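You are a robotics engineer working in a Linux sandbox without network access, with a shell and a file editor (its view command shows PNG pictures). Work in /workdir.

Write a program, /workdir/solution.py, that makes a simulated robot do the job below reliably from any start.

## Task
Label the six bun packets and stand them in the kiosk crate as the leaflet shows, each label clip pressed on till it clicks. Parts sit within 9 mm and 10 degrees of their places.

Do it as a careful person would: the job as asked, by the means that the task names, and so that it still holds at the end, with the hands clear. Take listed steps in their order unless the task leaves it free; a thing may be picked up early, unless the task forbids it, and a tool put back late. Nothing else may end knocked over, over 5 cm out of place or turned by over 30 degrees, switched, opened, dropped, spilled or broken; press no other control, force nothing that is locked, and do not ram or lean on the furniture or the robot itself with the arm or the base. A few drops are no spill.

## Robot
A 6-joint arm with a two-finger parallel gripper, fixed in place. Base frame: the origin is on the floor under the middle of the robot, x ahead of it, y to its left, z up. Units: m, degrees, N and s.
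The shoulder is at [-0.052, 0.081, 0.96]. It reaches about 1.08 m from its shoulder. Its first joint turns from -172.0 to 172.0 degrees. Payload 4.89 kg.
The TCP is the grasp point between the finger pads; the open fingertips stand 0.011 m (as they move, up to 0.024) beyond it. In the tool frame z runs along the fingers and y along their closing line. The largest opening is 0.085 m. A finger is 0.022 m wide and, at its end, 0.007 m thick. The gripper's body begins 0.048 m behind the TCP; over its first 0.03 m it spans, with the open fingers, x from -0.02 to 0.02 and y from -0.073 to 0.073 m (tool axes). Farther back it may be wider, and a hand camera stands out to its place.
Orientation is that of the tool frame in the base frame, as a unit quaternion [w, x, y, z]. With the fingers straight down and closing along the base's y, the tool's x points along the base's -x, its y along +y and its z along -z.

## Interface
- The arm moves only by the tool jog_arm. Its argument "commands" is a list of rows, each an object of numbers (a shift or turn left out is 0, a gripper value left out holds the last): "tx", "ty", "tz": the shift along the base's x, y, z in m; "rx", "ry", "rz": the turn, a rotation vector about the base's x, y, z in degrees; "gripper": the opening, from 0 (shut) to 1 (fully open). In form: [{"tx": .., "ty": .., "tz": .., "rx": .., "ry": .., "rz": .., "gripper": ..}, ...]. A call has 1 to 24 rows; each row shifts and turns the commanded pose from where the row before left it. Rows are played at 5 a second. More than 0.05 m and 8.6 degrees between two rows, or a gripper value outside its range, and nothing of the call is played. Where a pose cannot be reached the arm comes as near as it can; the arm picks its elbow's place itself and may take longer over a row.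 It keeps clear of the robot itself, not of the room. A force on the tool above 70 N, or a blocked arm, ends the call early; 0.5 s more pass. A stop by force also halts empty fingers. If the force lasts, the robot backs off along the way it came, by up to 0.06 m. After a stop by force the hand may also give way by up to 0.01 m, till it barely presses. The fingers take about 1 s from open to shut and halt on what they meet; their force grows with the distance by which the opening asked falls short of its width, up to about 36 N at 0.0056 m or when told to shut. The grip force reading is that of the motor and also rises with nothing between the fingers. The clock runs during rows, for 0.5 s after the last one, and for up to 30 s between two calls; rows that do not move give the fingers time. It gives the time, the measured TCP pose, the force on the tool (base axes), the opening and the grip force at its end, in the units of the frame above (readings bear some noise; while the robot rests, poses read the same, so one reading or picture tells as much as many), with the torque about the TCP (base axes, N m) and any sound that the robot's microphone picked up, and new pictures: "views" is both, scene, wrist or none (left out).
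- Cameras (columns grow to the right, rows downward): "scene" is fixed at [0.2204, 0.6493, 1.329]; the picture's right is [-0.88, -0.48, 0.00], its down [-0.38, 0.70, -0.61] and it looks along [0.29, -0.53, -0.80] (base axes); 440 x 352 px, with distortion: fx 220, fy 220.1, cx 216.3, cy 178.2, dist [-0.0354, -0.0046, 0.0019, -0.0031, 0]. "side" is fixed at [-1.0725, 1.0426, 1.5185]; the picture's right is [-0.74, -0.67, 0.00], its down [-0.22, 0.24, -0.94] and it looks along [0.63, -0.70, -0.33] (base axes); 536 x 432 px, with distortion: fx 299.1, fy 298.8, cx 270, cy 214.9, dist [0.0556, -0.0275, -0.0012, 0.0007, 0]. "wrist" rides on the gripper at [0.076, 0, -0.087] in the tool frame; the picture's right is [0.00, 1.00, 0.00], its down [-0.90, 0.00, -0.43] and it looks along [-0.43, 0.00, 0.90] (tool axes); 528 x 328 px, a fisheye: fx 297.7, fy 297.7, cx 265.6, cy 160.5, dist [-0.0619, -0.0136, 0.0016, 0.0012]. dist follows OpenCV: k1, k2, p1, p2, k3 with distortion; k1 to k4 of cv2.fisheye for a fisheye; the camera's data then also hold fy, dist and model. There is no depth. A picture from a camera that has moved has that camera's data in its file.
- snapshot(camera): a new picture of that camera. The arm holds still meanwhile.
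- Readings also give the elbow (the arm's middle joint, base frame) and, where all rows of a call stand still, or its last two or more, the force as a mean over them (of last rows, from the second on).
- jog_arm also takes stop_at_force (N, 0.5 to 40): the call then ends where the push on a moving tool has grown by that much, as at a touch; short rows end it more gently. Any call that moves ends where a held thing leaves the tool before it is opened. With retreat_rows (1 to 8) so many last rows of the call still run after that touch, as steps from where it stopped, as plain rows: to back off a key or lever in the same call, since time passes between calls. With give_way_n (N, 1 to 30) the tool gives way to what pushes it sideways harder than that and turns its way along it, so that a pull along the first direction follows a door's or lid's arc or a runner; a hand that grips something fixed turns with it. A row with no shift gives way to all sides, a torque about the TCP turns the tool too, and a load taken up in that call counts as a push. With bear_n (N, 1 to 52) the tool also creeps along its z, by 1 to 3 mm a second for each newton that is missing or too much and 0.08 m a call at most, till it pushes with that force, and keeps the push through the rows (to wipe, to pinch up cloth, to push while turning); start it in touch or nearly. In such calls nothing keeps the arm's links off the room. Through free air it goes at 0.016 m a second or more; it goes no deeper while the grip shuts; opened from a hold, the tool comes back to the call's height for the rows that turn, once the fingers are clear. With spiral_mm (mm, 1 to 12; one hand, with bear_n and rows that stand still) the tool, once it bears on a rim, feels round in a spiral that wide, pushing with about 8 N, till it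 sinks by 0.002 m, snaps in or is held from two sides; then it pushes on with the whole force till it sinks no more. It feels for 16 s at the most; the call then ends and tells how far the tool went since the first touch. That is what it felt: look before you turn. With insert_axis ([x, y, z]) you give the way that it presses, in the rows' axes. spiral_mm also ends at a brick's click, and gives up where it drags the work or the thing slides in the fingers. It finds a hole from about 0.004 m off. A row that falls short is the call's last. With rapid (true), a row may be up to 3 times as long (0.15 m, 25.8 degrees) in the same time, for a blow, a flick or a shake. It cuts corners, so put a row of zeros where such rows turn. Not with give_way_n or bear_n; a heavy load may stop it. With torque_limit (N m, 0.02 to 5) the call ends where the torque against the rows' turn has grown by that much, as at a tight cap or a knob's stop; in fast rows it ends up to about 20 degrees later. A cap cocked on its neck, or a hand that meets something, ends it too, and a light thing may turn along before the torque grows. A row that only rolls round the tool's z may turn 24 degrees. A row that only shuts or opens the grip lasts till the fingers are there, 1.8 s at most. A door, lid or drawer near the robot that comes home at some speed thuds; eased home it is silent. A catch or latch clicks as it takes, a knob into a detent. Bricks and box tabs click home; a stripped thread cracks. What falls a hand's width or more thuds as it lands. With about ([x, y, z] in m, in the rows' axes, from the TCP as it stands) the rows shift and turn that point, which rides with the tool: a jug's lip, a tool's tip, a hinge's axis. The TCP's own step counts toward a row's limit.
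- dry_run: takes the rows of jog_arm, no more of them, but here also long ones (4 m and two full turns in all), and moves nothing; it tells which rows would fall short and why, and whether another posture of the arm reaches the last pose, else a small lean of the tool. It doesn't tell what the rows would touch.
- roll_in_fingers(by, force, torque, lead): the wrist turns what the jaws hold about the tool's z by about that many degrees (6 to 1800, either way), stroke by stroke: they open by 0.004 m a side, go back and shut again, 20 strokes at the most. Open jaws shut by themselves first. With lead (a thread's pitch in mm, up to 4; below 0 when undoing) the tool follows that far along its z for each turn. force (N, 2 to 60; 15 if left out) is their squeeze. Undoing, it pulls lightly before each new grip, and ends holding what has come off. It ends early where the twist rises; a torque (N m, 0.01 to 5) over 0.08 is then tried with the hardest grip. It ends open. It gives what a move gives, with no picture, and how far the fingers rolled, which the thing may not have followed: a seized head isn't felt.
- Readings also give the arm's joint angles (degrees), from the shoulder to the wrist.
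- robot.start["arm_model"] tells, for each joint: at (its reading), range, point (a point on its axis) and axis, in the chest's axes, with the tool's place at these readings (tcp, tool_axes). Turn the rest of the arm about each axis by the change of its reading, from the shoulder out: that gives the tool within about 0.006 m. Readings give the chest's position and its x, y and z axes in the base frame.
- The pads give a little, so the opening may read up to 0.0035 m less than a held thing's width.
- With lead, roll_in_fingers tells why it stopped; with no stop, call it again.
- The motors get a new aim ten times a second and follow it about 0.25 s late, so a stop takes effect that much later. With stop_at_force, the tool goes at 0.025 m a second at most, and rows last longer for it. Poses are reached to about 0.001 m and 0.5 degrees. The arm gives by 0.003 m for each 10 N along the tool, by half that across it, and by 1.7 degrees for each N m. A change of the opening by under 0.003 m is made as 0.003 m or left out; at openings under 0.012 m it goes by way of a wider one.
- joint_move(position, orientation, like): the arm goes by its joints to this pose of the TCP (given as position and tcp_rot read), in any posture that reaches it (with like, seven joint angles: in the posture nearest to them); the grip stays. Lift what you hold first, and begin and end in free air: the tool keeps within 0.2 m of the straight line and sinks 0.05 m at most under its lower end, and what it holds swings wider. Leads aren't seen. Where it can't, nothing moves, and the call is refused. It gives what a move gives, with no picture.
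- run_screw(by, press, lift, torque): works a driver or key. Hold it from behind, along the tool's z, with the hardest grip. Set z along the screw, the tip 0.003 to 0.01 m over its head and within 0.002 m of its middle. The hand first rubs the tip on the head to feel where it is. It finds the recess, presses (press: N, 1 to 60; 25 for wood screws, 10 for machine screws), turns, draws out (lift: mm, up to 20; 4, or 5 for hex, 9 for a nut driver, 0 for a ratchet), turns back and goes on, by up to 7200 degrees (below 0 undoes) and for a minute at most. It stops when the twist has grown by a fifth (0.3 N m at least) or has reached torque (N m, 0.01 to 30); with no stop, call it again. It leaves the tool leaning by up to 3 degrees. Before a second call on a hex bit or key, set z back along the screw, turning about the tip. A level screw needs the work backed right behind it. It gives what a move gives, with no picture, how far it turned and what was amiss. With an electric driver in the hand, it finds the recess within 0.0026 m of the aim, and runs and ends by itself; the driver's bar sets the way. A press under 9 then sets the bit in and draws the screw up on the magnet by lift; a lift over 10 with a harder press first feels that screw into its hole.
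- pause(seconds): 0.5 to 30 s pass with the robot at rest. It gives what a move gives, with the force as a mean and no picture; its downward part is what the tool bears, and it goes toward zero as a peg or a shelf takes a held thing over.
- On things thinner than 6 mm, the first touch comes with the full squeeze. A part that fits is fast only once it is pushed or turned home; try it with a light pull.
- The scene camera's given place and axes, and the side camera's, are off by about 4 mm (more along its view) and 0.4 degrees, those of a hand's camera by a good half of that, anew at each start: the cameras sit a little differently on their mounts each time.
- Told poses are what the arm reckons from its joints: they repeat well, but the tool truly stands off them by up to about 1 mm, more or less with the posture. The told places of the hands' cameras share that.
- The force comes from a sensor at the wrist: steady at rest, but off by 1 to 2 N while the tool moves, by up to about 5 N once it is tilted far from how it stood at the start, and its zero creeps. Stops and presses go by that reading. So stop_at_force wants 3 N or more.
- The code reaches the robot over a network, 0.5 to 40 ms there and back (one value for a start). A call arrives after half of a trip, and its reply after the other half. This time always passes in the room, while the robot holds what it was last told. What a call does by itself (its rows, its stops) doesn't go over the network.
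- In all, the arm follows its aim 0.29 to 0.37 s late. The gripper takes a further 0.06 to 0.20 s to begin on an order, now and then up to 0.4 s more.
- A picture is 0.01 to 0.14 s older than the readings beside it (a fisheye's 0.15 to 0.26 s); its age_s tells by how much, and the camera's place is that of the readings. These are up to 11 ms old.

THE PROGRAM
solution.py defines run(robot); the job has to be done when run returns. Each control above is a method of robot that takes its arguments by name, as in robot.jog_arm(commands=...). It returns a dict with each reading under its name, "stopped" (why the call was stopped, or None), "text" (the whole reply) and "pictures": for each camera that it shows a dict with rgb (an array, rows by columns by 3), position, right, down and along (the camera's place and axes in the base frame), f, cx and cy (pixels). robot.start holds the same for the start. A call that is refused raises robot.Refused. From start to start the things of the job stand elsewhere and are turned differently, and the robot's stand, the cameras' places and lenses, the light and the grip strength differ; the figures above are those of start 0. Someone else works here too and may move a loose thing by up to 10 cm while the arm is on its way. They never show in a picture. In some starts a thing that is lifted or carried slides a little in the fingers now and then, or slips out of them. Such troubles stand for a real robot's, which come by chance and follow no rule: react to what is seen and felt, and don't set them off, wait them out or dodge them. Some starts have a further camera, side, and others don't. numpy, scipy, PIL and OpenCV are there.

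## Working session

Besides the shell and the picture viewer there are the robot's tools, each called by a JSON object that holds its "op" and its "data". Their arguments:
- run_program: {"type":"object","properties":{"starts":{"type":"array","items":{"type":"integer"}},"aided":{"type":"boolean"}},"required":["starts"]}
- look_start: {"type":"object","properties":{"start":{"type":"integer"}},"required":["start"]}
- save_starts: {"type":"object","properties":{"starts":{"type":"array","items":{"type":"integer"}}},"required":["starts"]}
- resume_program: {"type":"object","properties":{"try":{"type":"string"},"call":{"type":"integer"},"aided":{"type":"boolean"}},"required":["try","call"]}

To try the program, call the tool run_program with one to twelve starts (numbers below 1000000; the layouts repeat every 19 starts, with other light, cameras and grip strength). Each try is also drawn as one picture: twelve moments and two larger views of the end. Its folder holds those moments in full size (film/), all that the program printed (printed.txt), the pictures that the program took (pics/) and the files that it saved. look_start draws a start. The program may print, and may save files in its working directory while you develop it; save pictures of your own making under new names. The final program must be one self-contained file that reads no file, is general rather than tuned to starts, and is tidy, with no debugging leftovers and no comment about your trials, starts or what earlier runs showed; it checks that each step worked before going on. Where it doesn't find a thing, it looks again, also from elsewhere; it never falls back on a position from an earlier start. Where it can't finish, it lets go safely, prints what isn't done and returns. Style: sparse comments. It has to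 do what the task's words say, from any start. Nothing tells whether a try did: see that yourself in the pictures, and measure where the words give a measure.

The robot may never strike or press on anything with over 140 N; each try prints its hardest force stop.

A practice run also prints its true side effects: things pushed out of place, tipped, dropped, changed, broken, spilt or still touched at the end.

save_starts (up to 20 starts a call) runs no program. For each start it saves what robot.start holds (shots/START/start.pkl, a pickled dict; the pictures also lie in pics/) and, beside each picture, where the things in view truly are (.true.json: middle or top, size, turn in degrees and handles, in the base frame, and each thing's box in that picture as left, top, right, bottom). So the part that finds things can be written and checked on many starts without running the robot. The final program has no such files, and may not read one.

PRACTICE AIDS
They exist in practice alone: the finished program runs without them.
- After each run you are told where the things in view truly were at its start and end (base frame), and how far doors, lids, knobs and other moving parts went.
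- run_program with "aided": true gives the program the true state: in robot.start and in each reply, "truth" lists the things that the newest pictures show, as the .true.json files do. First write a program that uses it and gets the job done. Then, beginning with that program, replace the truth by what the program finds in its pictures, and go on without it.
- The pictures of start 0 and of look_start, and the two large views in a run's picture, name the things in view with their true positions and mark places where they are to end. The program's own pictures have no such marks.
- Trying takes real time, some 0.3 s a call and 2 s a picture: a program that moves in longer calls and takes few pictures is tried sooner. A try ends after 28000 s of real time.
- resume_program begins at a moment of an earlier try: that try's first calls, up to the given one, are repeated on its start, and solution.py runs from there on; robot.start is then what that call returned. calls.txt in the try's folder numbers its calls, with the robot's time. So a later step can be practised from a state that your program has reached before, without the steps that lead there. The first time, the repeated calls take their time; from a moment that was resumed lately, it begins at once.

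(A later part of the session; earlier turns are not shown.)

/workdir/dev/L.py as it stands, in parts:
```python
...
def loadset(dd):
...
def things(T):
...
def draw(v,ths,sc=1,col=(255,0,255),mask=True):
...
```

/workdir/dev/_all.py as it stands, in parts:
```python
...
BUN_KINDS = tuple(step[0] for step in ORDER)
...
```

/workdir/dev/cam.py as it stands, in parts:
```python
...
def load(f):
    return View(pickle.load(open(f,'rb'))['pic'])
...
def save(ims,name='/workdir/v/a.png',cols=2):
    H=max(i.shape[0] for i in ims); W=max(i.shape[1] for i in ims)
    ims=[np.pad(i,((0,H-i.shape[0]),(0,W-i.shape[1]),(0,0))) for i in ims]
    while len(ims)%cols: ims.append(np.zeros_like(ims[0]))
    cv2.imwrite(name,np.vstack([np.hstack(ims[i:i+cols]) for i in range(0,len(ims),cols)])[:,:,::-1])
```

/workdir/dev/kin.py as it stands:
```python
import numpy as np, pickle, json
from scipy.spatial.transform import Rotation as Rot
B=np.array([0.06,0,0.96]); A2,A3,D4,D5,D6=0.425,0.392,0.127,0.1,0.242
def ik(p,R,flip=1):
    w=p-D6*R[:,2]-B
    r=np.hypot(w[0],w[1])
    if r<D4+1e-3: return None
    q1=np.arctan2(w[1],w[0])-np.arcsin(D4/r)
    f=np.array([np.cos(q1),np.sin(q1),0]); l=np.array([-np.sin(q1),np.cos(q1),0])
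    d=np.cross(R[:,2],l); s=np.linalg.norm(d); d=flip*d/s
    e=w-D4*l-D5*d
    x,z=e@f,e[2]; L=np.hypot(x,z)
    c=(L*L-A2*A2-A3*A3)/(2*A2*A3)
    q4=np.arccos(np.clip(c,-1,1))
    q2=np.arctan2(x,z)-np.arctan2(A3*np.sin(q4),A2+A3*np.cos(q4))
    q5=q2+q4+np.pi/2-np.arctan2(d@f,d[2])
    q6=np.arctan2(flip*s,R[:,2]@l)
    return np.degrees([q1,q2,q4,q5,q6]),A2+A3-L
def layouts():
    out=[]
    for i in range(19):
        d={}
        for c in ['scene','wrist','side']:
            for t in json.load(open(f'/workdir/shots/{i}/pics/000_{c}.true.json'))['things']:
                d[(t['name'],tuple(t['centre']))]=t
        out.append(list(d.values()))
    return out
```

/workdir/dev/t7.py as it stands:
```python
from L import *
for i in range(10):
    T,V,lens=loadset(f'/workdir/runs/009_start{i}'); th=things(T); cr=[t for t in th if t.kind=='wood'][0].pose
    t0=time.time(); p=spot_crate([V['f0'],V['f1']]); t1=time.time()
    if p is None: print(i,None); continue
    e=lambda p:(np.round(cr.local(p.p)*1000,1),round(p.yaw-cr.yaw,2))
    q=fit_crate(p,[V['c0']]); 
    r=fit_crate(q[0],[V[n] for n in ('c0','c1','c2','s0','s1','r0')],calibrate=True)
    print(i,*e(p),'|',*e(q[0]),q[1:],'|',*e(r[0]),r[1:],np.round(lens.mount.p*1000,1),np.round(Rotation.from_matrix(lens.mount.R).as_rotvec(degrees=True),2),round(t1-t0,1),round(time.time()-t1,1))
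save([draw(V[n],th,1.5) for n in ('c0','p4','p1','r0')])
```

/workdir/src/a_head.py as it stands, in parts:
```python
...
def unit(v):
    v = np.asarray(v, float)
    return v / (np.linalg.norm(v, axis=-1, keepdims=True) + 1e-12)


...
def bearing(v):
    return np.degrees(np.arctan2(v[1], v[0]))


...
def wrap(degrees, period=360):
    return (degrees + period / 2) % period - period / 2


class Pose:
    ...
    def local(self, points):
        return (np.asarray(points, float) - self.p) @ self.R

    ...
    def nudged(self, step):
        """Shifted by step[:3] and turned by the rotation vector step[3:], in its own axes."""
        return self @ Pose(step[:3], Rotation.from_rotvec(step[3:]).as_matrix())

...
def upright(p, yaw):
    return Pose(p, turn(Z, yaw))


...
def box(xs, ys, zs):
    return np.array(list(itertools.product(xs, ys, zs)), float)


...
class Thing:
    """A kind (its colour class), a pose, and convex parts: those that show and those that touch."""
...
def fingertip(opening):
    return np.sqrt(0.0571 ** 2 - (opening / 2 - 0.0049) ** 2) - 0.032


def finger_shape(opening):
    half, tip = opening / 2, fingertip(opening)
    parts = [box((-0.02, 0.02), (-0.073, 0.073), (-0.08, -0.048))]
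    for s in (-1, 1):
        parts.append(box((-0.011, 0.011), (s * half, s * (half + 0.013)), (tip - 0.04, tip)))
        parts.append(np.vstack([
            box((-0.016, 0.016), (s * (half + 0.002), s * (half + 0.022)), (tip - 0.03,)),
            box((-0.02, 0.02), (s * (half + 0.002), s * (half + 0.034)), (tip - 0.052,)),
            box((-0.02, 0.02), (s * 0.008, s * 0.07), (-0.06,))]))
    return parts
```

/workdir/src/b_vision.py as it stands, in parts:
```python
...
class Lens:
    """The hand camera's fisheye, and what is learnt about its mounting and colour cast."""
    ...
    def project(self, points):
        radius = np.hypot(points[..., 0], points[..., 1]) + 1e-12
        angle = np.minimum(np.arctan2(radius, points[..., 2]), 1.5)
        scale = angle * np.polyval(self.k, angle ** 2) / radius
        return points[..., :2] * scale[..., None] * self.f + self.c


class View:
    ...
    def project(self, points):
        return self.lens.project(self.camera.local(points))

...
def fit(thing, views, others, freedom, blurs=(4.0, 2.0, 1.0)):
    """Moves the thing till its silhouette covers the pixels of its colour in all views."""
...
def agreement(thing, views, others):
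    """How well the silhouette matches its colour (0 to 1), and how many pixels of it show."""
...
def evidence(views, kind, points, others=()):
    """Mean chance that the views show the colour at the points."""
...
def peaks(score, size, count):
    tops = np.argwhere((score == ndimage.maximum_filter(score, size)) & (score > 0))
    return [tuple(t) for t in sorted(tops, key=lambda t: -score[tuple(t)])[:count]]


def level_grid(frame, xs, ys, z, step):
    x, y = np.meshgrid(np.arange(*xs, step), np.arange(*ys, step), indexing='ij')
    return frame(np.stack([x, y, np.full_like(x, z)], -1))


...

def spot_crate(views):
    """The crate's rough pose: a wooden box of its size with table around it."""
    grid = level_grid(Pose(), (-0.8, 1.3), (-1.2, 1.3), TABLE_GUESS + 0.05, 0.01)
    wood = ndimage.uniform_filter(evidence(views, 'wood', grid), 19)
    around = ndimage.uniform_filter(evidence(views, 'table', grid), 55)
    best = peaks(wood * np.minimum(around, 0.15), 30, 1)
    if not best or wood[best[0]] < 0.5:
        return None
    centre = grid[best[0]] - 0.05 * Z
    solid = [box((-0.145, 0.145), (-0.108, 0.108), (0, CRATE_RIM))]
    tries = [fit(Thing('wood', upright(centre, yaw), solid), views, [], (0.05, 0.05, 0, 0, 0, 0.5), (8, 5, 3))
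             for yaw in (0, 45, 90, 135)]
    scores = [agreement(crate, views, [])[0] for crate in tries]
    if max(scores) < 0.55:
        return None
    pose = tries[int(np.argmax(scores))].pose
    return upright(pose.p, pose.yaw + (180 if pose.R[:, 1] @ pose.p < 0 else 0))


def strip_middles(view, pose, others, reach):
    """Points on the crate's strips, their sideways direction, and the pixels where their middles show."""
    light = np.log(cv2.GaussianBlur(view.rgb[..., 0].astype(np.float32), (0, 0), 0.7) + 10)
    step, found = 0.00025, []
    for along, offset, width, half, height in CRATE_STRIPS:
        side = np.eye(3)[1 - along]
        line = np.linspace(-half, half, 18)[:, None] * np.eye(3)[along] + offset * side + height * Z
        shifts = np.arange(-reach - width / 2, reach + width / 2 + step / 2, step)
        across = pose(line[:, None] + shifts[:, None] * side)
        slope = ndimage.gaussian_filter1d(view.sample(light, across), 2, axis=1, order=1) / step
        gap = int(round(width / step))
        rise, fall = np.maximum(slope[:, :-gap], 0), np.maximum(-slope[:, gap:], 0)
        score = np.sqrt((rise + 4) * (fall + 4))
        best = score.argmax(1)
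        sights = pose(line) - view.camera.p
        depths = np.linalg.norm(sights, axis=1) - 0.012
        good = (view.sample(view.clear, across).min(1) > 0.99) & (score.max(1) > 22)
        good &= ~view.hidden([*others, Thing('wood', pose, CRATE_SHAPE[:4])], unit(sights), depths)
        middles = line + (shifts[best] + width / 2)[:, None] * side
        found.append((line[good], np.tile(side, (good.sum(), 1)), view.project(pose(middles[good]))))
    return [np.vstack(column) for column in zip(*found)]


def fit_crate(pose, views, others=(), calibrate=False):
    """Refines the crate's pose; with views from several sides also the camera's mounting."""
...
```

```bash
cd /workdir/dev && cat > lay.py <<'EOF'
from L import *
from kin import layouts
Ls=layouts()
CR={0:(0.834,0.29),2:(0.834,0.29),4:(0.834,0.29),7:(0.834,0.29)}
ims=[]
for i,T in enumerate(Ls):
    im=np.full((300,330,3),255,np.uint8); s=230
    px=lambda p:(int(20+ (p[0]+0.1)*s),int(290-(p[1]+0.25)*s))
    cv2.circle(im,px((0.06,0)),int(0.91*s),(200,200,200),1); cv2.circle(im,px((0.06,0)),4,(0,0,0),-1)
    names=set()
    for t in T:
        n=t['name']; names.add(n)
        if 'size' not in t: continue
        col={'coc':(90,50,20),'sug':(150,150,150),'gol':(230,150,0),'red':(255,0,0),'gre':(0,160,0),'blu':(0,0,255)}.get(n[:3],(120,0,120))
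        c=np.array(t['centre']); P=upright(c,t.get('yaw',0))(np.array([[-1,-1,0],[1,-1,0],[1,1,0],[-1,1,0]])*np.array(t['size'])/2)
        cv2.polylines(im,[np.array([px(p) for p in P])],True,col,1)
    cv2.putText(im,str(i),(5,20),0,0.6,(0,0,0)); ims.append(im)
save(ims,cols=5)
print(names)
EOF
python3 lay.py
```

```text
{'cocoa bun packet', 'gift box right inner wall', 'blue label clip', 'red label clip', 'green label clip', 'sugared bun packet', 'label feeder', 'red sticker', 'golden bun packet'}
```

View /workdir/v/a.png

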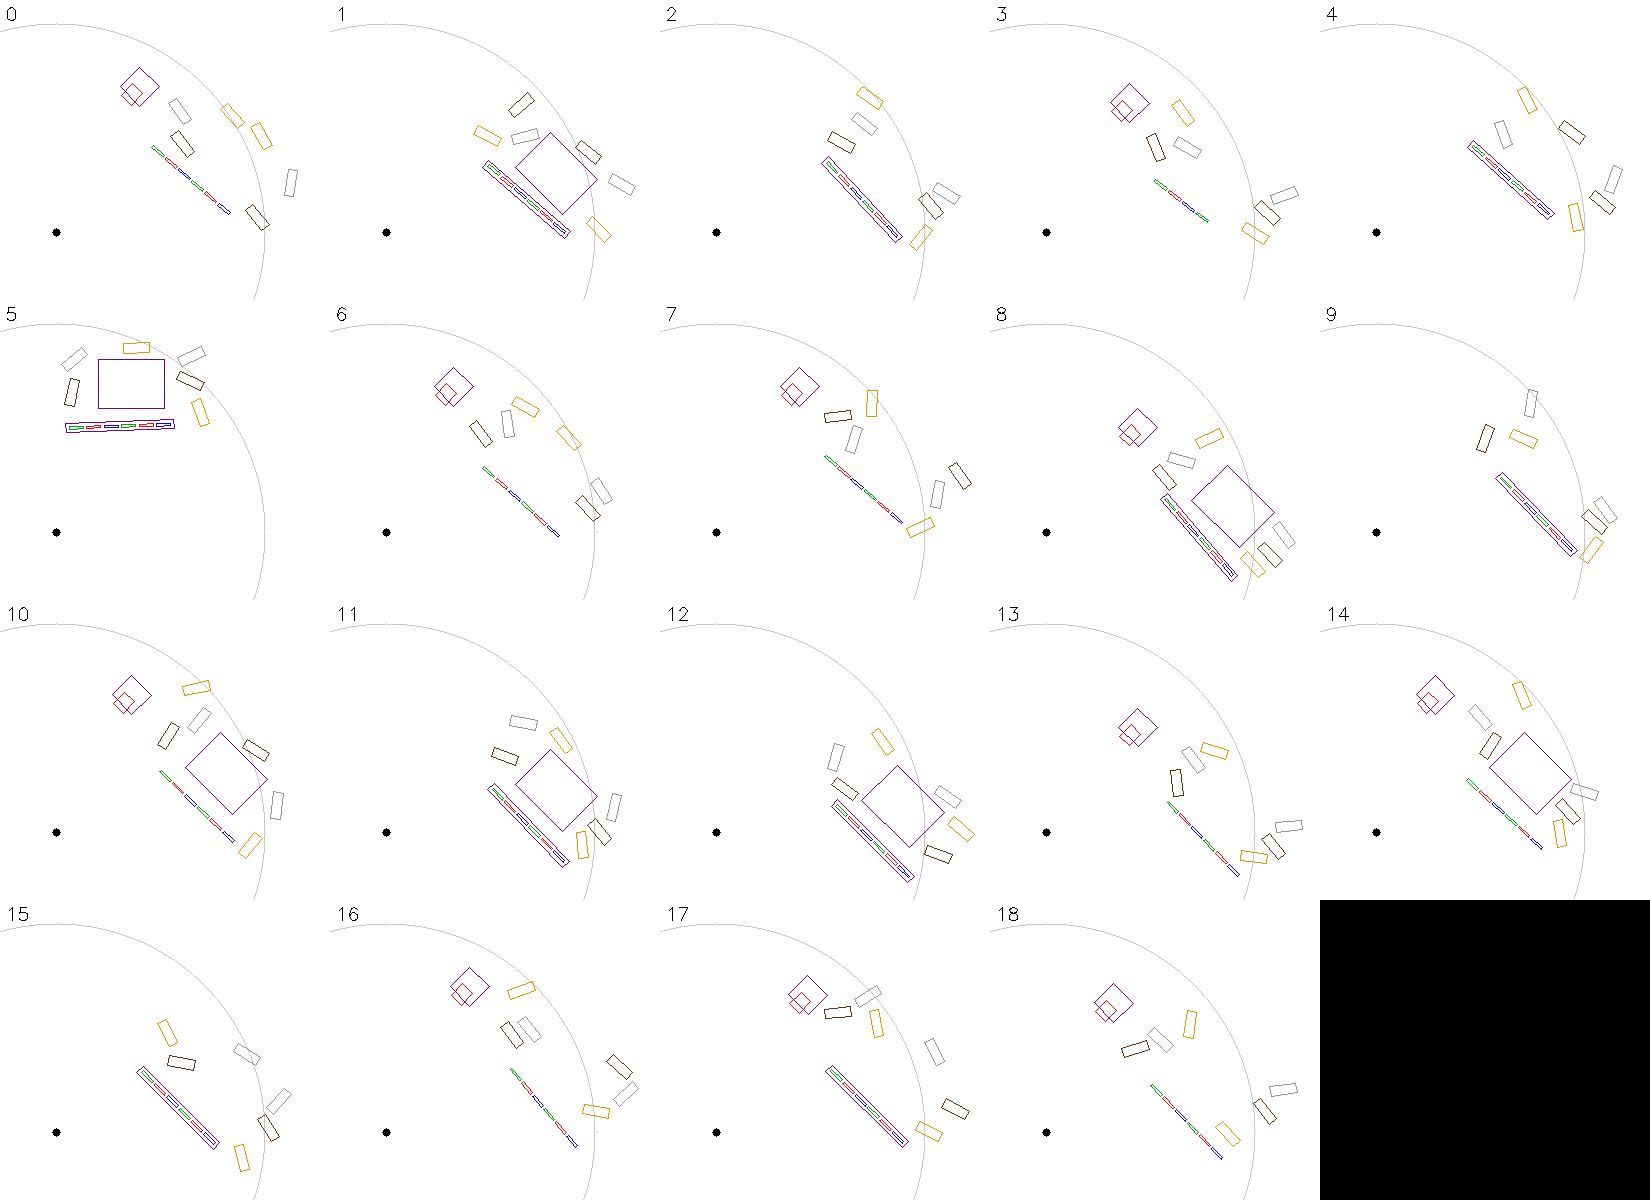

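```bash
cd /workdir && python3 -c "
import pickle,numpy as np
for i in range(19):
    s=pickle.load(open(f'shots/{i}/start.pkl','rb'))
    if i==0:
        print(s.keys()); print(s['arm_model']); print(s['text'])
    print(i,s['position'],s['chest position'],s['joint angles'],s['arm_model']['joints'][1]['point'] if 'joints' in s['arm_model'] else '', list(s['pictures']))
"; cat runs/008_start14/calls.txt | head -20; ls runs/008_start14 runs/008_start14/pics | head -40
```

```text
dict_keys(['stopped', 'text', 'time', 'position', 'tcp_rot', 'wrist_force', 'torque', 'grip_width', 'grasp_force', 'joint angles', 'elbow', 'chest position', 'chest axes', 'pictures', 'arm_model'])
{'at': [54.08, -1.13, 0.0, 96.94, 95.87, 90.07, 54.05], 'range': [[-170.0, 170.0], [-95.0, 112.0], [0.0, 0.0], [2.0, 164.0], [-66.0, 273.0], [-170.0, 170.0], [-175.0, 175.0]], 'point': [[0.06, 0.0, 0.0], [-0.0518, 0.081, 0.0], [-0.0518, 0.081, 0.0], [0.0494, -0.0027, 0.4249], [0.2782, 0.3131, 0.3853], [0.1754, 0.3877, 0.3853], [0.2342, 0.4687, 0.2854]], 'axis': [[0.0, 0.0, 1.0], [-0.8098, 0.5867, 0.0], [0.0, 0.0, 0.0], [-0.8098, 0.5867, 0.0], [0.8098, -0.5867, 0.0], [-0.5867, -0.8098, -0.0011], [0.0016, 0.0002, -1.0]], 'slides': [False, False, False, False, False, False, False], 'tcp': [0.2345, 0.4687, 0.1433], 'tool_axes': [[-1.0, -0.0004, -0.0016], [-0.0004, 1.0, 0.0002], [0.0016, 0.0002, -1.0]]}
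time: 0.0
position: [0.2346, 0.4687, 1.1034]
tcp_rot: [0.001, 0.0, 1.0, 0.0]
wrist_force: [0.0, 0.0, 0.0]
torque: [0.0, 0.0, 0.0]
grip_width: 0.0853
grasp_force: 0.1
joint angles: [54.1, -1.1, 0.0, 96.9, 95.9, 90.1, 54.1]
elbow: [0.049, -0.0031, 1.385]
chest position: [0.0001, 0.0, 0.96]
chest axes: [[1.0, 0.0, 0.0], [0.0, 1.0, 0.0], [0.0, 0.0, 1.0]]
0 [0.2346, 0.4687, 1.1034] [0.0001, 0.0, 0.96] [54.1, -1.1, 0.0, 96.9, 95.9, 90.1, 54.1]  ['scene', 'wrist', 'side']
1 [0.5299, 0.1824, 1.0825] [0.0001, -0.0001, 0.96] [5.8, -0.2, 0.0, 99.0, 98.8, 90.0, 5.8]  ['scene', 'wrist', 'side']
2 [0.5063, 0.0564, 1.0875] [-0.0002, 0.0001, 0.96] [-10.1, -8.1, 0.0, 105.6, 97.7, 90.0, -10.2]  ['scene', 'wrist', 'side']
3 [0.2531, 0.4447, 1.0974] [-0.0001, 0.0, 0.96] [50.5, -3.2, 0.0, 99.8, 96.6, 90.0, 50.5]  ['scene', 'wrist', 'side']
4 [0.5695, 0.0363, 1.0597] [0.0001, -0.0001, 0.96] [-11.2, 1.3, 0.0, 100.9, 102.2, 90.0, -11.2]  ['scene', 'wrist', 'side']
5 [0.2631, 0.5114, 1.0791] [-0.0, -0.0, 0.9602] [54.3, 6.3, 0.0, 92.7, 99.0, 90.0, 54.3]  ['scene', 'wrist', 'side']
6 [0.4531, 0.4316, 1.0593] [0.0001, -0.0, 0.96] [34.4, 11.3, 0.0, 89.7, 101.1, 90.0, 34.5]  ['scene', 'wrist', 'side']
7 [0.3531, 0.4454, 1.0473] [-0.0001, -0.0, 0.9602] [42.1, 4.8, 0.0, 99.1, 103.9, 90.0, 42.0]  ['scene', 'wrist', 'side']
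8 [0.5505, 0.1084, 0.9977] [0.0, -0.0, 0.9601] [-3.0, 2.7, 0.0, 109.0, 111.7, 90.1, -2.9]  ['scene', 'wrist', 'side']
9 [0.6269, -0.1123, 1.0917] [0.0002, -0.0002, 0.96] [-24.7, 9.8, 0.0, 86.8, 96.6, 90.0, -24.6]  ['scene', 'wrist', 'side']
10 [0.4783, 0.4112, 1.0086] [-0.0, -0.0, 0.9601] [31.3, 13.4, 0.0, 94.8, 108.2, 90.0, 31.3]  ['scene', 'wrist', 'side']
11 [0.5541, 0.0835, 1.0277] [0.0001, -0.0001, 0.9598] [-6.0, 1.1, 0.0, 106.0, 107.1, 90.0, -6.0]  ['scene', 'wrist', 'side']
12 [0.5601, 0.0226, 1.0393] [0.0001, 0.0, 0.96] [-12.9, 0.6, 0.0, 104.8, 105.3, 90.0, -12.9]  ['scene', 'wrist', 'side']
13 [0.4815, 0.3, 1.007] [0.0001, 0.0002, 0.9599] [20.4, 4.3, 0.0, 105.9, 110.1, 90.0, 20.4]  ['scene', 'wrist', 'side']
14 [0.3633, 0.3571, 1.002] [0.0001, 0.0, 0.9603] [33.0, -2.3, 0.0, 113.3, 111.0, 90.0, 33.0]  ['scene', 'wrist', 'side']
15 [0.4946, -0.1538, 1.0721] [0.0001, 0.0001, 0.96] [-36.4, -6.1, 0.0, 106.1, 100.1, 90.0, -36.5]  ['scene', 'wrist', 'side']
16 [0.5061, 0.3989, 1.0958] [0.0, -0.0001, 0.96] [28.9, 12.6, 0.0, 82.9, 95.6, 90.0, 28.9]  ['scene', 'wrist', 'side']
17 [0.537, 0.297, 1.0955] [0.0001, -0.0, 0.9601] [18.1, 7.6, 0.0, 88.9, 96.5, 90.0, 18.1]  ['scene', 'wrist', 'side']
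18 [0.4021, 0.3675, 1.0406] [0.0001, -0.0001, 0.9601] [31.6, 0.7, 0.0, 104.4, 105.1, 90.0, 31.5]  ['scene', 'wrist', 'side']
1 2.1 s jog_arm
2 2.1 s snapshot
3 3.8 s jog_arm
4 3.8 s snapshot
5 5.3 s jog_arm
6 5.3 s snapshot
7 7.5 s jog_arm
8 7.5 s snapshot
9 11.4 s jog_arm
10 11.4 s snapshot
11 13.5 s jog_arm
12 15.6 s jog_arm
13 16.9 s jog_arm
14 16.9 s snapshot
15 18.6 s jog_arm
16 18.6 s snapshot
17 20.6 s jog_arm
18 22.5 s jog_arm
19 22.5 s snapshot
20 24.0 s jog_arm
runs/008_start14:
calls.txt
film
film.png
pics
printed.txt
solution.py

runs/008_start14/pics:
061_wrist.json
061_wrist.png
063_wrist.json
063_wrist.png
079_wrist.json
079_wrist.png
081_wrist.json
081_wrist.png
083_wrist.json
083_wrist.png
```

```bash
cd /workdir && cat > src/c_reach.py <<'EOF'
# ---------------------------------------------------------------- the arm's geometry

SHOULDER = np.array([0.06, 0.0, 0.96])
UPPER_ARM, FOREARM, WRIST_SIDE, WRIST_OUT, HAND_LENGTH = 0.425, 0.392, 0.134, 0.1, 0.242
JOINT_LOW = np.radians([-165, -90, 10, -60, 25, -172])
JOINT_HIGH = np.radians([165, 107, 158, 268, 155, 172])


def dot(a, b):
    return (a * b).sum(-1)


def arm_plane(swing):
    ahead = np.stack([np.cos(swing), np.sin(swing), 0 * swing], -1)
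    return ahead, np.cross(Z, ahead)


def solve_joints(p, R):
    """Joint angles for tool positions and axes (elbow up), and whether they are within range."""
    along = R[..., 2]
    wrist = p - HAND_LENGTH * along - SHOULDER
    span = np.maximum(np.hypot(wrist[..., 0], wrist[..., 1]), WRIST_SIDE)
    swing = np.arctan2(wrist[..., 1], wrist[..., 0]) - np.arcsin(WRIST_SIDE / span)
    ahead, left = arm_plane(swing)
    out = unit(np.cross(along, left))
    end = wrist - WRIST_OUT * out
    x, z = dot(end, ahead), end[..., 2]
    elbow = np.arccos(np.clip((x * x + z * z - UPPER_ARM ** 2 - FOREARM ** 2) / (2 * UPPER_ARM * FOREARM), -1, 1))
    lift = np.arctan2(x, z) - np.arctan2(FOREARM * np.sin(elbow), UPPER_ARM + FOREARM * np.cos(elbow))
    bend = lift + elbow + np.pi / 2 - np.arctan2(dot(out, ahead), out[..., 2])
    lean = np.arccos(np.clip(dot(along, left), -1, 1))
    spin = np.arctan2(dot(out, R[..., 1]), -dot(out, R[..., 0]))
    joints = np.stack([swing, lift, elbow, bend, lean, spin], -1)
    return joints, ((joints > JOINT_LOW) & (joints < JOINT_HIGH)).all(-1)


def arm_frames(joints):
    """Tool position and axes, and the centres of the elbow and the three wrist joints."""
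    swing, lift, elbow, bend, lean, spin = np.moveaxis(joints, -1, 0)
    ahead, left = arm_plane(swing)

    def in_plane(angle):
        return np.sin(angle)[..., None] * ahead + np.cos(angle)[..., None] * Z

    knee = SHOULDER + UPPER_ARM * in_plane(lift)
    first = knee + FOREARM * in_plane(lift + elbow)
    out = in_plane(lift + elbow + np.pi / 2 - bend)
    second = first + WRIST_SIDE * left
    third = second + WRIST_OUT * out
    along = np.cos(lean)[..., None] * left + np.sin(lean)[..., None] * np.cross(left, out)
    x = -np.cos(spin)[..., None] * out - np.sin(spin)[..., None] * np.cross(along, out)
    return third + HAND_LENGTH * along, np.stack([x, np.cross(along, x), along], -1), (knee, first, second, third)
EOF
cat > dev/t8.py <<'EOF'
from L import *
from kin import layouts
s=pickle.load(open('/workdir/shots/3/start.pkl','rb'))
q=s['tcp_rot']; R=Rotation.from_quat([*q[1:],q[0]]).as_matrix()
j,ok=solve_joints(np.array(s['position']),R); print(np.degrees(j),ok,s['joint angles']); print(arm_frames(j)[:2],R)
H,P,Ro=np.meshgrid(np.arange(-180,180,3.),np.arange(-69,70,3.),np.arange(-45,46,3.),indexing='ij')
H,P,Ro=H.ravel(),P.ravel(),Ro.ravel()
RR=Rotation.from_euler('ZYX',np.stack([H,-P,Ro],1),degrees=True).as_matrix()@np.diag([-1,1,-1.])
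for i,T in enumerate(layouts()):
    for t in T:
        if 'bun packet' not in t['name']: continue
        c=np.array(t['centre']); D=np.hypot(c[0]-0.06,c[1]); az=bearing(c-SHOULDER)
        if D<0.95: continue
        pk=upright([*c[:2],0.74],t['yaw']); n=pk.R[:,1]
        y=RR[:,:,1]; yawmis=np.abs(wrap(np.degrees(np.arctan2(y@pk.R[:,0],y@n)),180)); roll=np.degrees(np.abs(np.arcsin(y[:,2])))
        out=[]
        for offs in ((0,),(-0.035,0.035)):
            ok=np.zeros(len(RR),bool)
            for o in offs:
                tip=pk([o,0,0.158-0.012]); p=tip-0.013*RR[:,:,2]
                j,k=solve_joints(p,RR); fr=arm_frames(j); ok|=k&(fr[2][1][:,2]>0.90)
            for cost in (yawmis+100*roll,np.hypot(yawmis,roll)):
                b=np.argmin(np.where(ok,cost+np.abs(P)*0.01,1e9))
                out.append(f'yaw{yawmis[b]:3.0f} roll{roll[b]:3.0f} p{P[b]:4.0f}' if ok[b] else '      none         ')
        print(f'L{i:2d} {t["name"][:3]} D={D:.3f} fin={wrap(t["yaw"]-az,180):4.0f} |',' | '.join(out))
EOF
cd dev && python3 t8.py
```

```text
[50.4832 -3.1678 99.7523 96.5846 90.     50.4832] True [50.5, -3.2, 0.0, 99.8, 96.6, 90.0, 50.5]
(array([0.2531, 0.4447, 1.0974]), array([[-1.,  0., -0.],
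       [ 0.,  1.,  0.],
       [ 0.,  0., -1.]])) [[-1.  0.  0.]
 [ 0.  1.  0.]
 [ 0.  0. -1.]]
L 0 gol D=0.984 fin= -86 | yaw 25 roll  0 p -45 | yaw  9 roll 14 p -36 | yaw 22 roll  0 p -51 | yaw 11 roll 13 p -45
L 0 sug D=1.041 fin=  69 | yaw 24 roll  0 p -54 | yaw 14 roll 12 p -54 | yaw 18 roll  0 p -63 | yaw 12 roll 10 p -60
L 1 sug D=1.043 fin= -42 | yaw  3 roll  0 p  54 | yaw  2 roll  2 p -51 | yaw  0 roll  0 p  42 | yaw  0 roll  0 p  42
L 2 sug D=1.012 fin= -42 | yaw  1 roll  0 p  39 | yaw  1 roll  0 p  39 | yaw  1 roll  0 p  27 | yaw  1 roll  0 p  27
L 3 sug D=1.045 fin=  12 | yaw  0 roll  0 p -36 | yaw  0 roll  0 p  36 | yaw  0 roll  0 p  27 | yaw  0 roll  0 p  27
L 3 coc D=0.964 fin= -49 | yaw  1 roll  0 p -21 | yaw  1 roll  0 p -21 | yaw  1 roll  0 p -15 | yaw  1 roll  0 p -15
L 4 sug D=1.054 fin=  55 | yaw 17 roll  0 p  54 | yaw 13 roll  5 p -57 | yaw  8 roll  0 p  57 | yaw  7 roll  2 p -54
L 4 coc D=0.953 fin= -65 | yaw  1 roll  0 p  30 | yaw  1 roll  0 p  30 | yaw  1 roll  0 p  24 | yaw  1 roll  0 p  24
L 4 coc D=0.991 fin= -49 | yaw  1 roll  0 p  33 | yaw  1 roll  0 p  33 | yaw  1 roll  0 p  24 | yaw  1 roll  0 p  24
L 5 sug D=0.964 fin= -29 | yaw  0 roll  0 p -15 | yaw  0 roll  0 p -15 | yaw  0 roll  0 p  -9 | yaw  0 roll  0 p  -9
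L 6 sug D=0.950 fin= -67 | yaw  1 roll  0 p  30 | yaw  1 roll  0 p  30 | yaw  1 roll  0 p -24 | yaw  1 roll  0 p -24
L 7 sug D=0.975 fin=  70 | yaw  2 roll  0 p  54 | yaw  2 roll  0 p -54 | yaw  2 roll  0 p  48 | yaw  2 roll  0 p -48
L 7 coc D=1.085 fin= -68 | yaw 52 roll  0 p  63 | yaw 31 roll 31 p -39 | yaw 46 roll  0 p  57 | yaw 26 roll 27 p -39
L 8 sug D=1.031 fin= -51 | yaw  7 roll  0 p -54 | yaw  6 roll  2 p -51 | yaw  1 roll  0 p -48 | yaw  1 roll  0 p -48
L 8 coc D=0.976 fin= -39 | yaw  0 roll  0 p  21 | yaw  0 roll  0 p  21 | yaw  0 roll  0 p  15 | yaw  0 roll  0 p  15
L 9 sug D=0.999 fin= -60 | yaw  3 roll  0 p -48 | yaw  2 roll  2 p -45 | yaw  0 roll  0 p  42 | yaw  0 roll  0 p  42
L10 sug D=0.965 fin=  76 | yaw  5 roll  0 p  54 | yaw  4 roll  2 p -48 | yaw  5 roll  0 p  54 | yaw  4 roll  2 p -48
L11 sug D=0.994 fin=  71 | yaw  8 roll  0 p -54 | yaw  4 roll  3 p -60 | yaw  5 roll  0 p  60 | yaw  5 roll  2 p  57
L12 gol D=1.062 fin= -42 | yaw 14 roll  0 p -54 | yaw 10 roll  3 p  57 | yaw  2 roll  0 p -51 | yaw  2 roll  0 p -51
L12 sug D=1.016 fin= -43 | yaw  1 roll  0 p  39 | yaw  1 roll  0 p  39 | yaw  1 roll  0 p  30 | yaw  1 roll  0 p  30
L12 coc D=0.967 fin= -15 | yaw  0 roll  0 p  15 | yaw  0 roll  0 p  15 | yaw  0 roll  0 p   9 | yaw  0 roll  0 p   9
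L13 sug D=1.053 fin=   4 | yaw  1 roll  0 p  39 | yaw  1 roll  0 p  39 | yaw  1 roll  0 p  27 | yaw  1 roll  0 p  27
L13 coc D=0.989 fin= -48 | yaw  1 roll  0 p -30 | yaw  1 roll  0 p -30 | yaw  1 roll  0 p  24 | yaw  1 roll  0 p -24
L15 sug D=0.975 fin=  40 | yaw  0 roll  0 p -21 | yaw  0 roll  0 p -21 | yaw  0 roll  0 p -15 | yaw  0 roll  0 p -15
L16 sug D=1.053 fin=  35 | yaw  1 roll  0 p -51 | yaw  1 roll  0 p -51 | yaw  1 roll  0 p -36 | yaw  1 roll  0 p -36
L16 coc D=1.052 fin= -58 | yaw 24 roll  0 p  54 | yaw 14 roll 14 p -54 | yaw 18 roll  0 p -51 | yaw  8 roll 11 p  51
L17 sug D=1.011 fin= -85 | yaw 32 roll  0 p -54 | yaw 13 roll 20 p  33 | yaw 32 roll  0 p -51 | yaw  0 roll 24 p   9
L17 coc D=1.042 fin= -34 | yaw  1 roll  0 p -45 | yaw  1 roll  0 p -45 | yaw  1 roll  0 p -33 | yaw  1 roll  0 p  33
L18 sug D=1.046 fin=  -2 | yaw  1 roll  0 p  36 | yaw  1 roll  0 p  36 | yaw  1 roll  0 p  27 | yaw  1 roll  0 p  27
L18 coc D=0.953 fin= -58 | yaw  1 roll  0 p -21 | yaw  1 roll  0 p -21 | yaw  1 roll  0 p -15 | yaw  1 roll  0 p -15
```

```bash
cd /workdir && python3 - <<'EOF'
import re
s=open('src/a_head.py').read()
old=s[s.index('def finger_shape'):]
new='''def finger_shape(opening):
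    half, tip = opening / 2, fingertip(opening)
    parts = []
    for s in (-1, 1):
        parts.append(box((-0.011, 0.011), (s * half, s * (half + 0.013)), (tip - 0.04, tip)))
        parts.append(np.vstack([
            box((-0.014, 0.014), (s * (half + 0.002), s * (half + 0.018)), (tip - 0.036,)),
            box((-0.018, 0.018), (s * (half + 0.002), s * (half + 0.03)), (tip - 0.052,)),
            box((-0.018, 0.018), (s * 0.008, s * 0.062), (-0.06,))]))
    return parts


'''
open('src/a_head.py','w').write(s.replace(old,new))
EOF
cd dev && cat > t9.py <<'EOF'
from L import *
T,V,lens=loadset(f'/workdir/runs/009_start1'); th=things(T)
ims=[draw(V[n],th,1.4) for n in ('c0','p4')]
for n,op in (('d',0.002),('k',0.0084)):
    D=pickle.load(open(f'/workdir/runs/005_start14/{n}.pkl','rb'))
    ims.append(draw(View(D['pic'],Lens(D['pic']),Pose(D['p'],D['R']),op),[],1.4))
save(ims)
EOF
python3 t9.py
```

```text
(no output)
```

View /workdir/v/a.png

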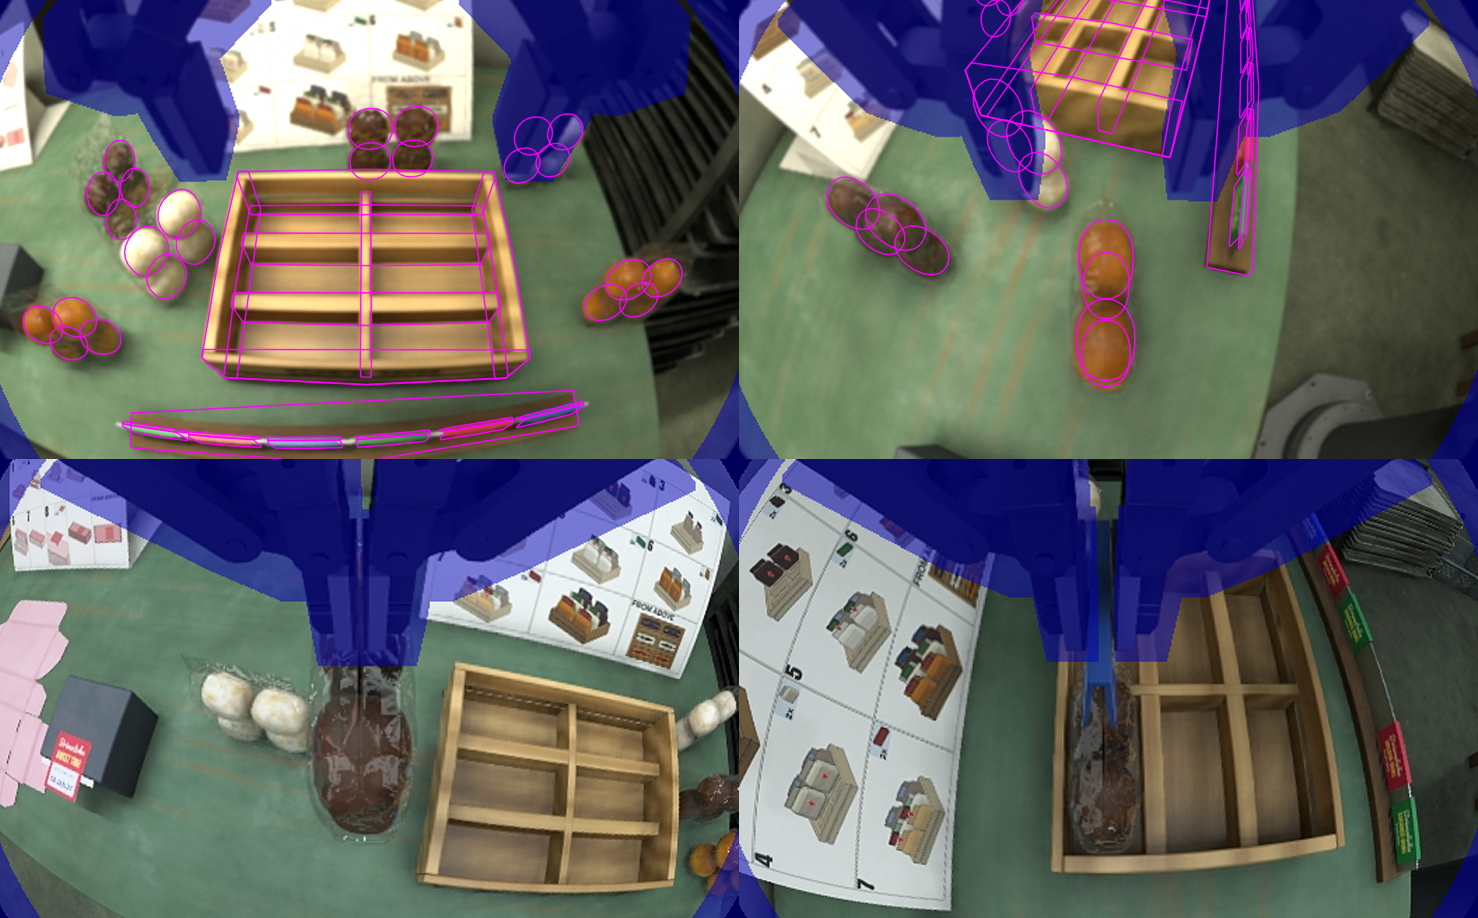

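```bash
cd /workdir && python3 - <<'EOF'
s=open('src/b_vision.py').read()
old=s[s.index('def spot_crate'):s.index('def strip_middles')]
new='''def spot_crate(views):
    """The crate's pose: a wooden box of its size, with its dividers, that has table around it."""
    grid = level_grid(Pose(), (-0.8, 1.3), (-1.2, 1.3), TABLE_GUESS + 0.05, 0.01)
    wood = ndimage.uniform_filter(evidence(views, 'wood', grid), 19)
    around = ndimage.uniform_filter(evidence(views, 'table', grid), 55)
    solid = [box((-0.145, 0.145), (-0.108, 0.108), (0, CRATE_RIM))]
    for spot in peaks((wood > 0.35) * wood * np.minimum(around, 0.3), 30, 4):
        tries = [fit(Thing('wood', upright(grid[spot] - 0.05 * Z, yaw), solid), views, [],
                     (0.05, 0.05, 0, 0, 0, 0.5), (8, 5, 3)) for yaw in (0, 45, 90, 135)]
        pose = max(tries, key=lambda crate: agreement(crate, views, [])[0]).pose
        pose, hits, marks = fit_crate(pose, views)
        if hits > max(30, 0.55 * marks):
            return upright(pose.p, pose.yaw + (180 if pose.R[:, 1] @ pose.p < 0 else 0))
    return None


'''
open('src/b_vision.py','w').write(s.replace(old,new))
EOF
cd dev && python3 t7.py
```

```text
0 [ 2.3  3.9 -0. ] -0.03 | [1.  2.3 0. ] 0.01 (112, 121) | [ 2.   1.2 -1. ] -0.07 (634, 650) [-0.3  0.   0.6] [ 0.22 -0.1   0.02] 0.5 0.4
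1 [-3.9 -3.9 -0. ] 0.02 | [-1.1 -2.8 -0. ] 0.13 (117, 123) | [ 0.6 -1.3 -2.9] 0.07 (653, 670) [-1.   1.4 -0.1] [ 0.16 -0.14  0.  ] 0.4 0.4
2 [ 2.2 -1.5 -0. ] 0.01 | [ 1.6 -1.6 -0. ] 0.27 (116, 121) | [ 0.2  0.1 -1.1] 0.04 (656, 669) [0.5 0.7 0. ] [0.08 0.14 0.25] 0.5 0.5
3 [ 0.7 -6.3 -0. ] -0.25 | [ 3.1 -3.9 -0. ] -0.04 (119, 121) | [ 0.7 -0.4 -1.7] -0.04 (629, 642) [2.3 1.9 0.7] [-0.01  0.02 -0.05] 0.5 0.4
4 [-4.1 -5.9 -0. ] -0.09 | [-1.7 -4.3 -0. ] 0.03 (77, 122) | [-0.2  0.2 -1.8] -0.02 (648, 659) [-0.4  3.5 -1.8] [ 0.01 -0.06 -0.02] 0.5 0.4
5 [ 0.7 -2.6 -0. ] -0.33 | [ 0.6 -2.5 -0. ] -0.34 (82, 123) | [-0.1 -1.  -3.9] 0.01 (657, 673) [ 0.8  0.9 -1.4] [ 0.15 -0.02 -0.39] 0.3 0.4
6 [ 0.2 -3.7 -0. ] 0.15 | [ 0.9 -2.4 -0. ] 0.27 (103, 120) | [ 0.7  0.2 -2.7] -0.12 (635, 640) [-0.   0.2  0.3] [-0.1  -0.02  0.32] 0.5 0.5
7 [-1.7 -7.  -0. ] -0.03 | [ 1.6 -5.2 -0. ] 0.1 (121, 124) | [ 0.7  0.8 -1.4] 0.1 (641, 661) [0.5 3.9 3.4] [-0.06  0.03  0.01] 0.6 0.5
8 [-4.4 -5.1 -0. ] 0.07 | [-1.3 -3.2  0. ] -0.04 (107, 124) | [ 0.4 -0.9 -3.8] -0.01 (654, 670) [-0.8  0.1  6.6] [ 0.09 -0.17 -0.08] 0.3 0.5
9 [ 0.3 -5.3 -0. ] -0.15 | [ 1.5 -2.9 -0. ] -0.05 (123, 124) | [ 0.4 -1.7 -2.4] -0.02 (620, 630) [0.7 0.1 0.8] [ 0.02  0.07 -0.01] 0.3 0.4
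```

```bash
cd /workdir/dev && cat > t10.py <<'EOF'
from L import *
import pickle
sets=[]
for i in range(10):
    T,V,lens=loadset(f'/workdir/runs/009_start{i}'); th=things(T); cr=[t for t in th if t.kind=='wood'][0].pose
    vs=[V[n] for n in ('c0','c1','c2','s0','s1','r0')]
    pose,_,_=fit_crate(cr,vs,calibrate=True)
    marks=[strip_middles(v,pose,[t for t in th if t.kind in BUN_KINDS],0.003) for v in vs]
    sets.append((cr,vs,marks,lens))
def res(x):
    g=x[:5]*1e-3; out=[]
    for k,(cr,vs,marks,lens) in enumerate(sets):
        v=x[5+9*k:14+9*k]; c=cr.nudged([v[0]*1e-3,v[1]*1e-3,0,0,0,v[2]*0.003]); m=Pose().nudged(v[3:]*np.array([.0015]*3+[.003]*3))
        for view,(P,sd,px) in zip(vs,marks):
            Q=P.copy(); rim=P[:,2]>0.06; isx=sd[:,0]>0.5
            Q[rim,2]+=g[0]; Q[~rim,2]+=g[1]
            Q[rim&isx,0]+=np.sign(P[rim&isx,0])*g[2]; Q[rim&~isx,1]+=np.sign(P[rim&~isx,1])*g[3]; Q[~rim&~isx,1]+=np.sign(P[~rim&~isx,1])*g[4]
            al=unit(view.project(c(P+0.001*np.cross(Z,sd)))-view.project(c(P)))[:,::-1]*(1,-1)
            out.append(((lens.project((view.told@m).local(c(Q)))-px)*al).sum(1))
        out.append(v*0.5)
    return np.concatenate(out)
r=least_squares(res,np.zeros(95),loss='cauchy',f_scale=0.5)
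print(r.x[:5]); print(r.x[5:].reshape(10,9).round(2)); print(np.median(np.abs(r.fun)))
EOF
python3 t10.py
```

```text
[-2.5638 -0.706   0.1066  0.2243 -0.0119]
[[ 2.18  0.95 -0.55 -0.27 -0.84  0.98  0.67 -0.58  0.32]
 [ 0.68 -1.54  0.03 -0.55  0.64 -0.56  0.1  -1.09  0.24]
 [ 0.23 -0.07  0.07  0.12 -0.38  0.53 -0.19  1.01  1.56]
 [ 0.77 -0.58 -0.42  1.67  0.6   0.62 -0.93 -0.15 -0.12]
 [-0.1   0.   -0.16 -0.43  1.6  -1.08 -0.84 -0.3   0.02]
 [ 0.09 -1.25 -0.31  0.61  0.34 -1.86 -0.31 -0.39 -1.97]
 [ 0.73  0.09 -0.7   0.05 -0.74 -0.14 -2.04 -0.21  1.99]
 [ 0.8   0.62  0.4   0.25  1.93  2.73 -0.92  0.15  0.22]
 [ 0.58 -1.22 -0.39 -0.43 -0.15  3.44 -0.6  -1.32 -0.25]
 [ 0.47 -1.76 -0.08  0.56 -0.15  0.39 -0.42  0.3  -0.07]]
0.1791628231974476
```

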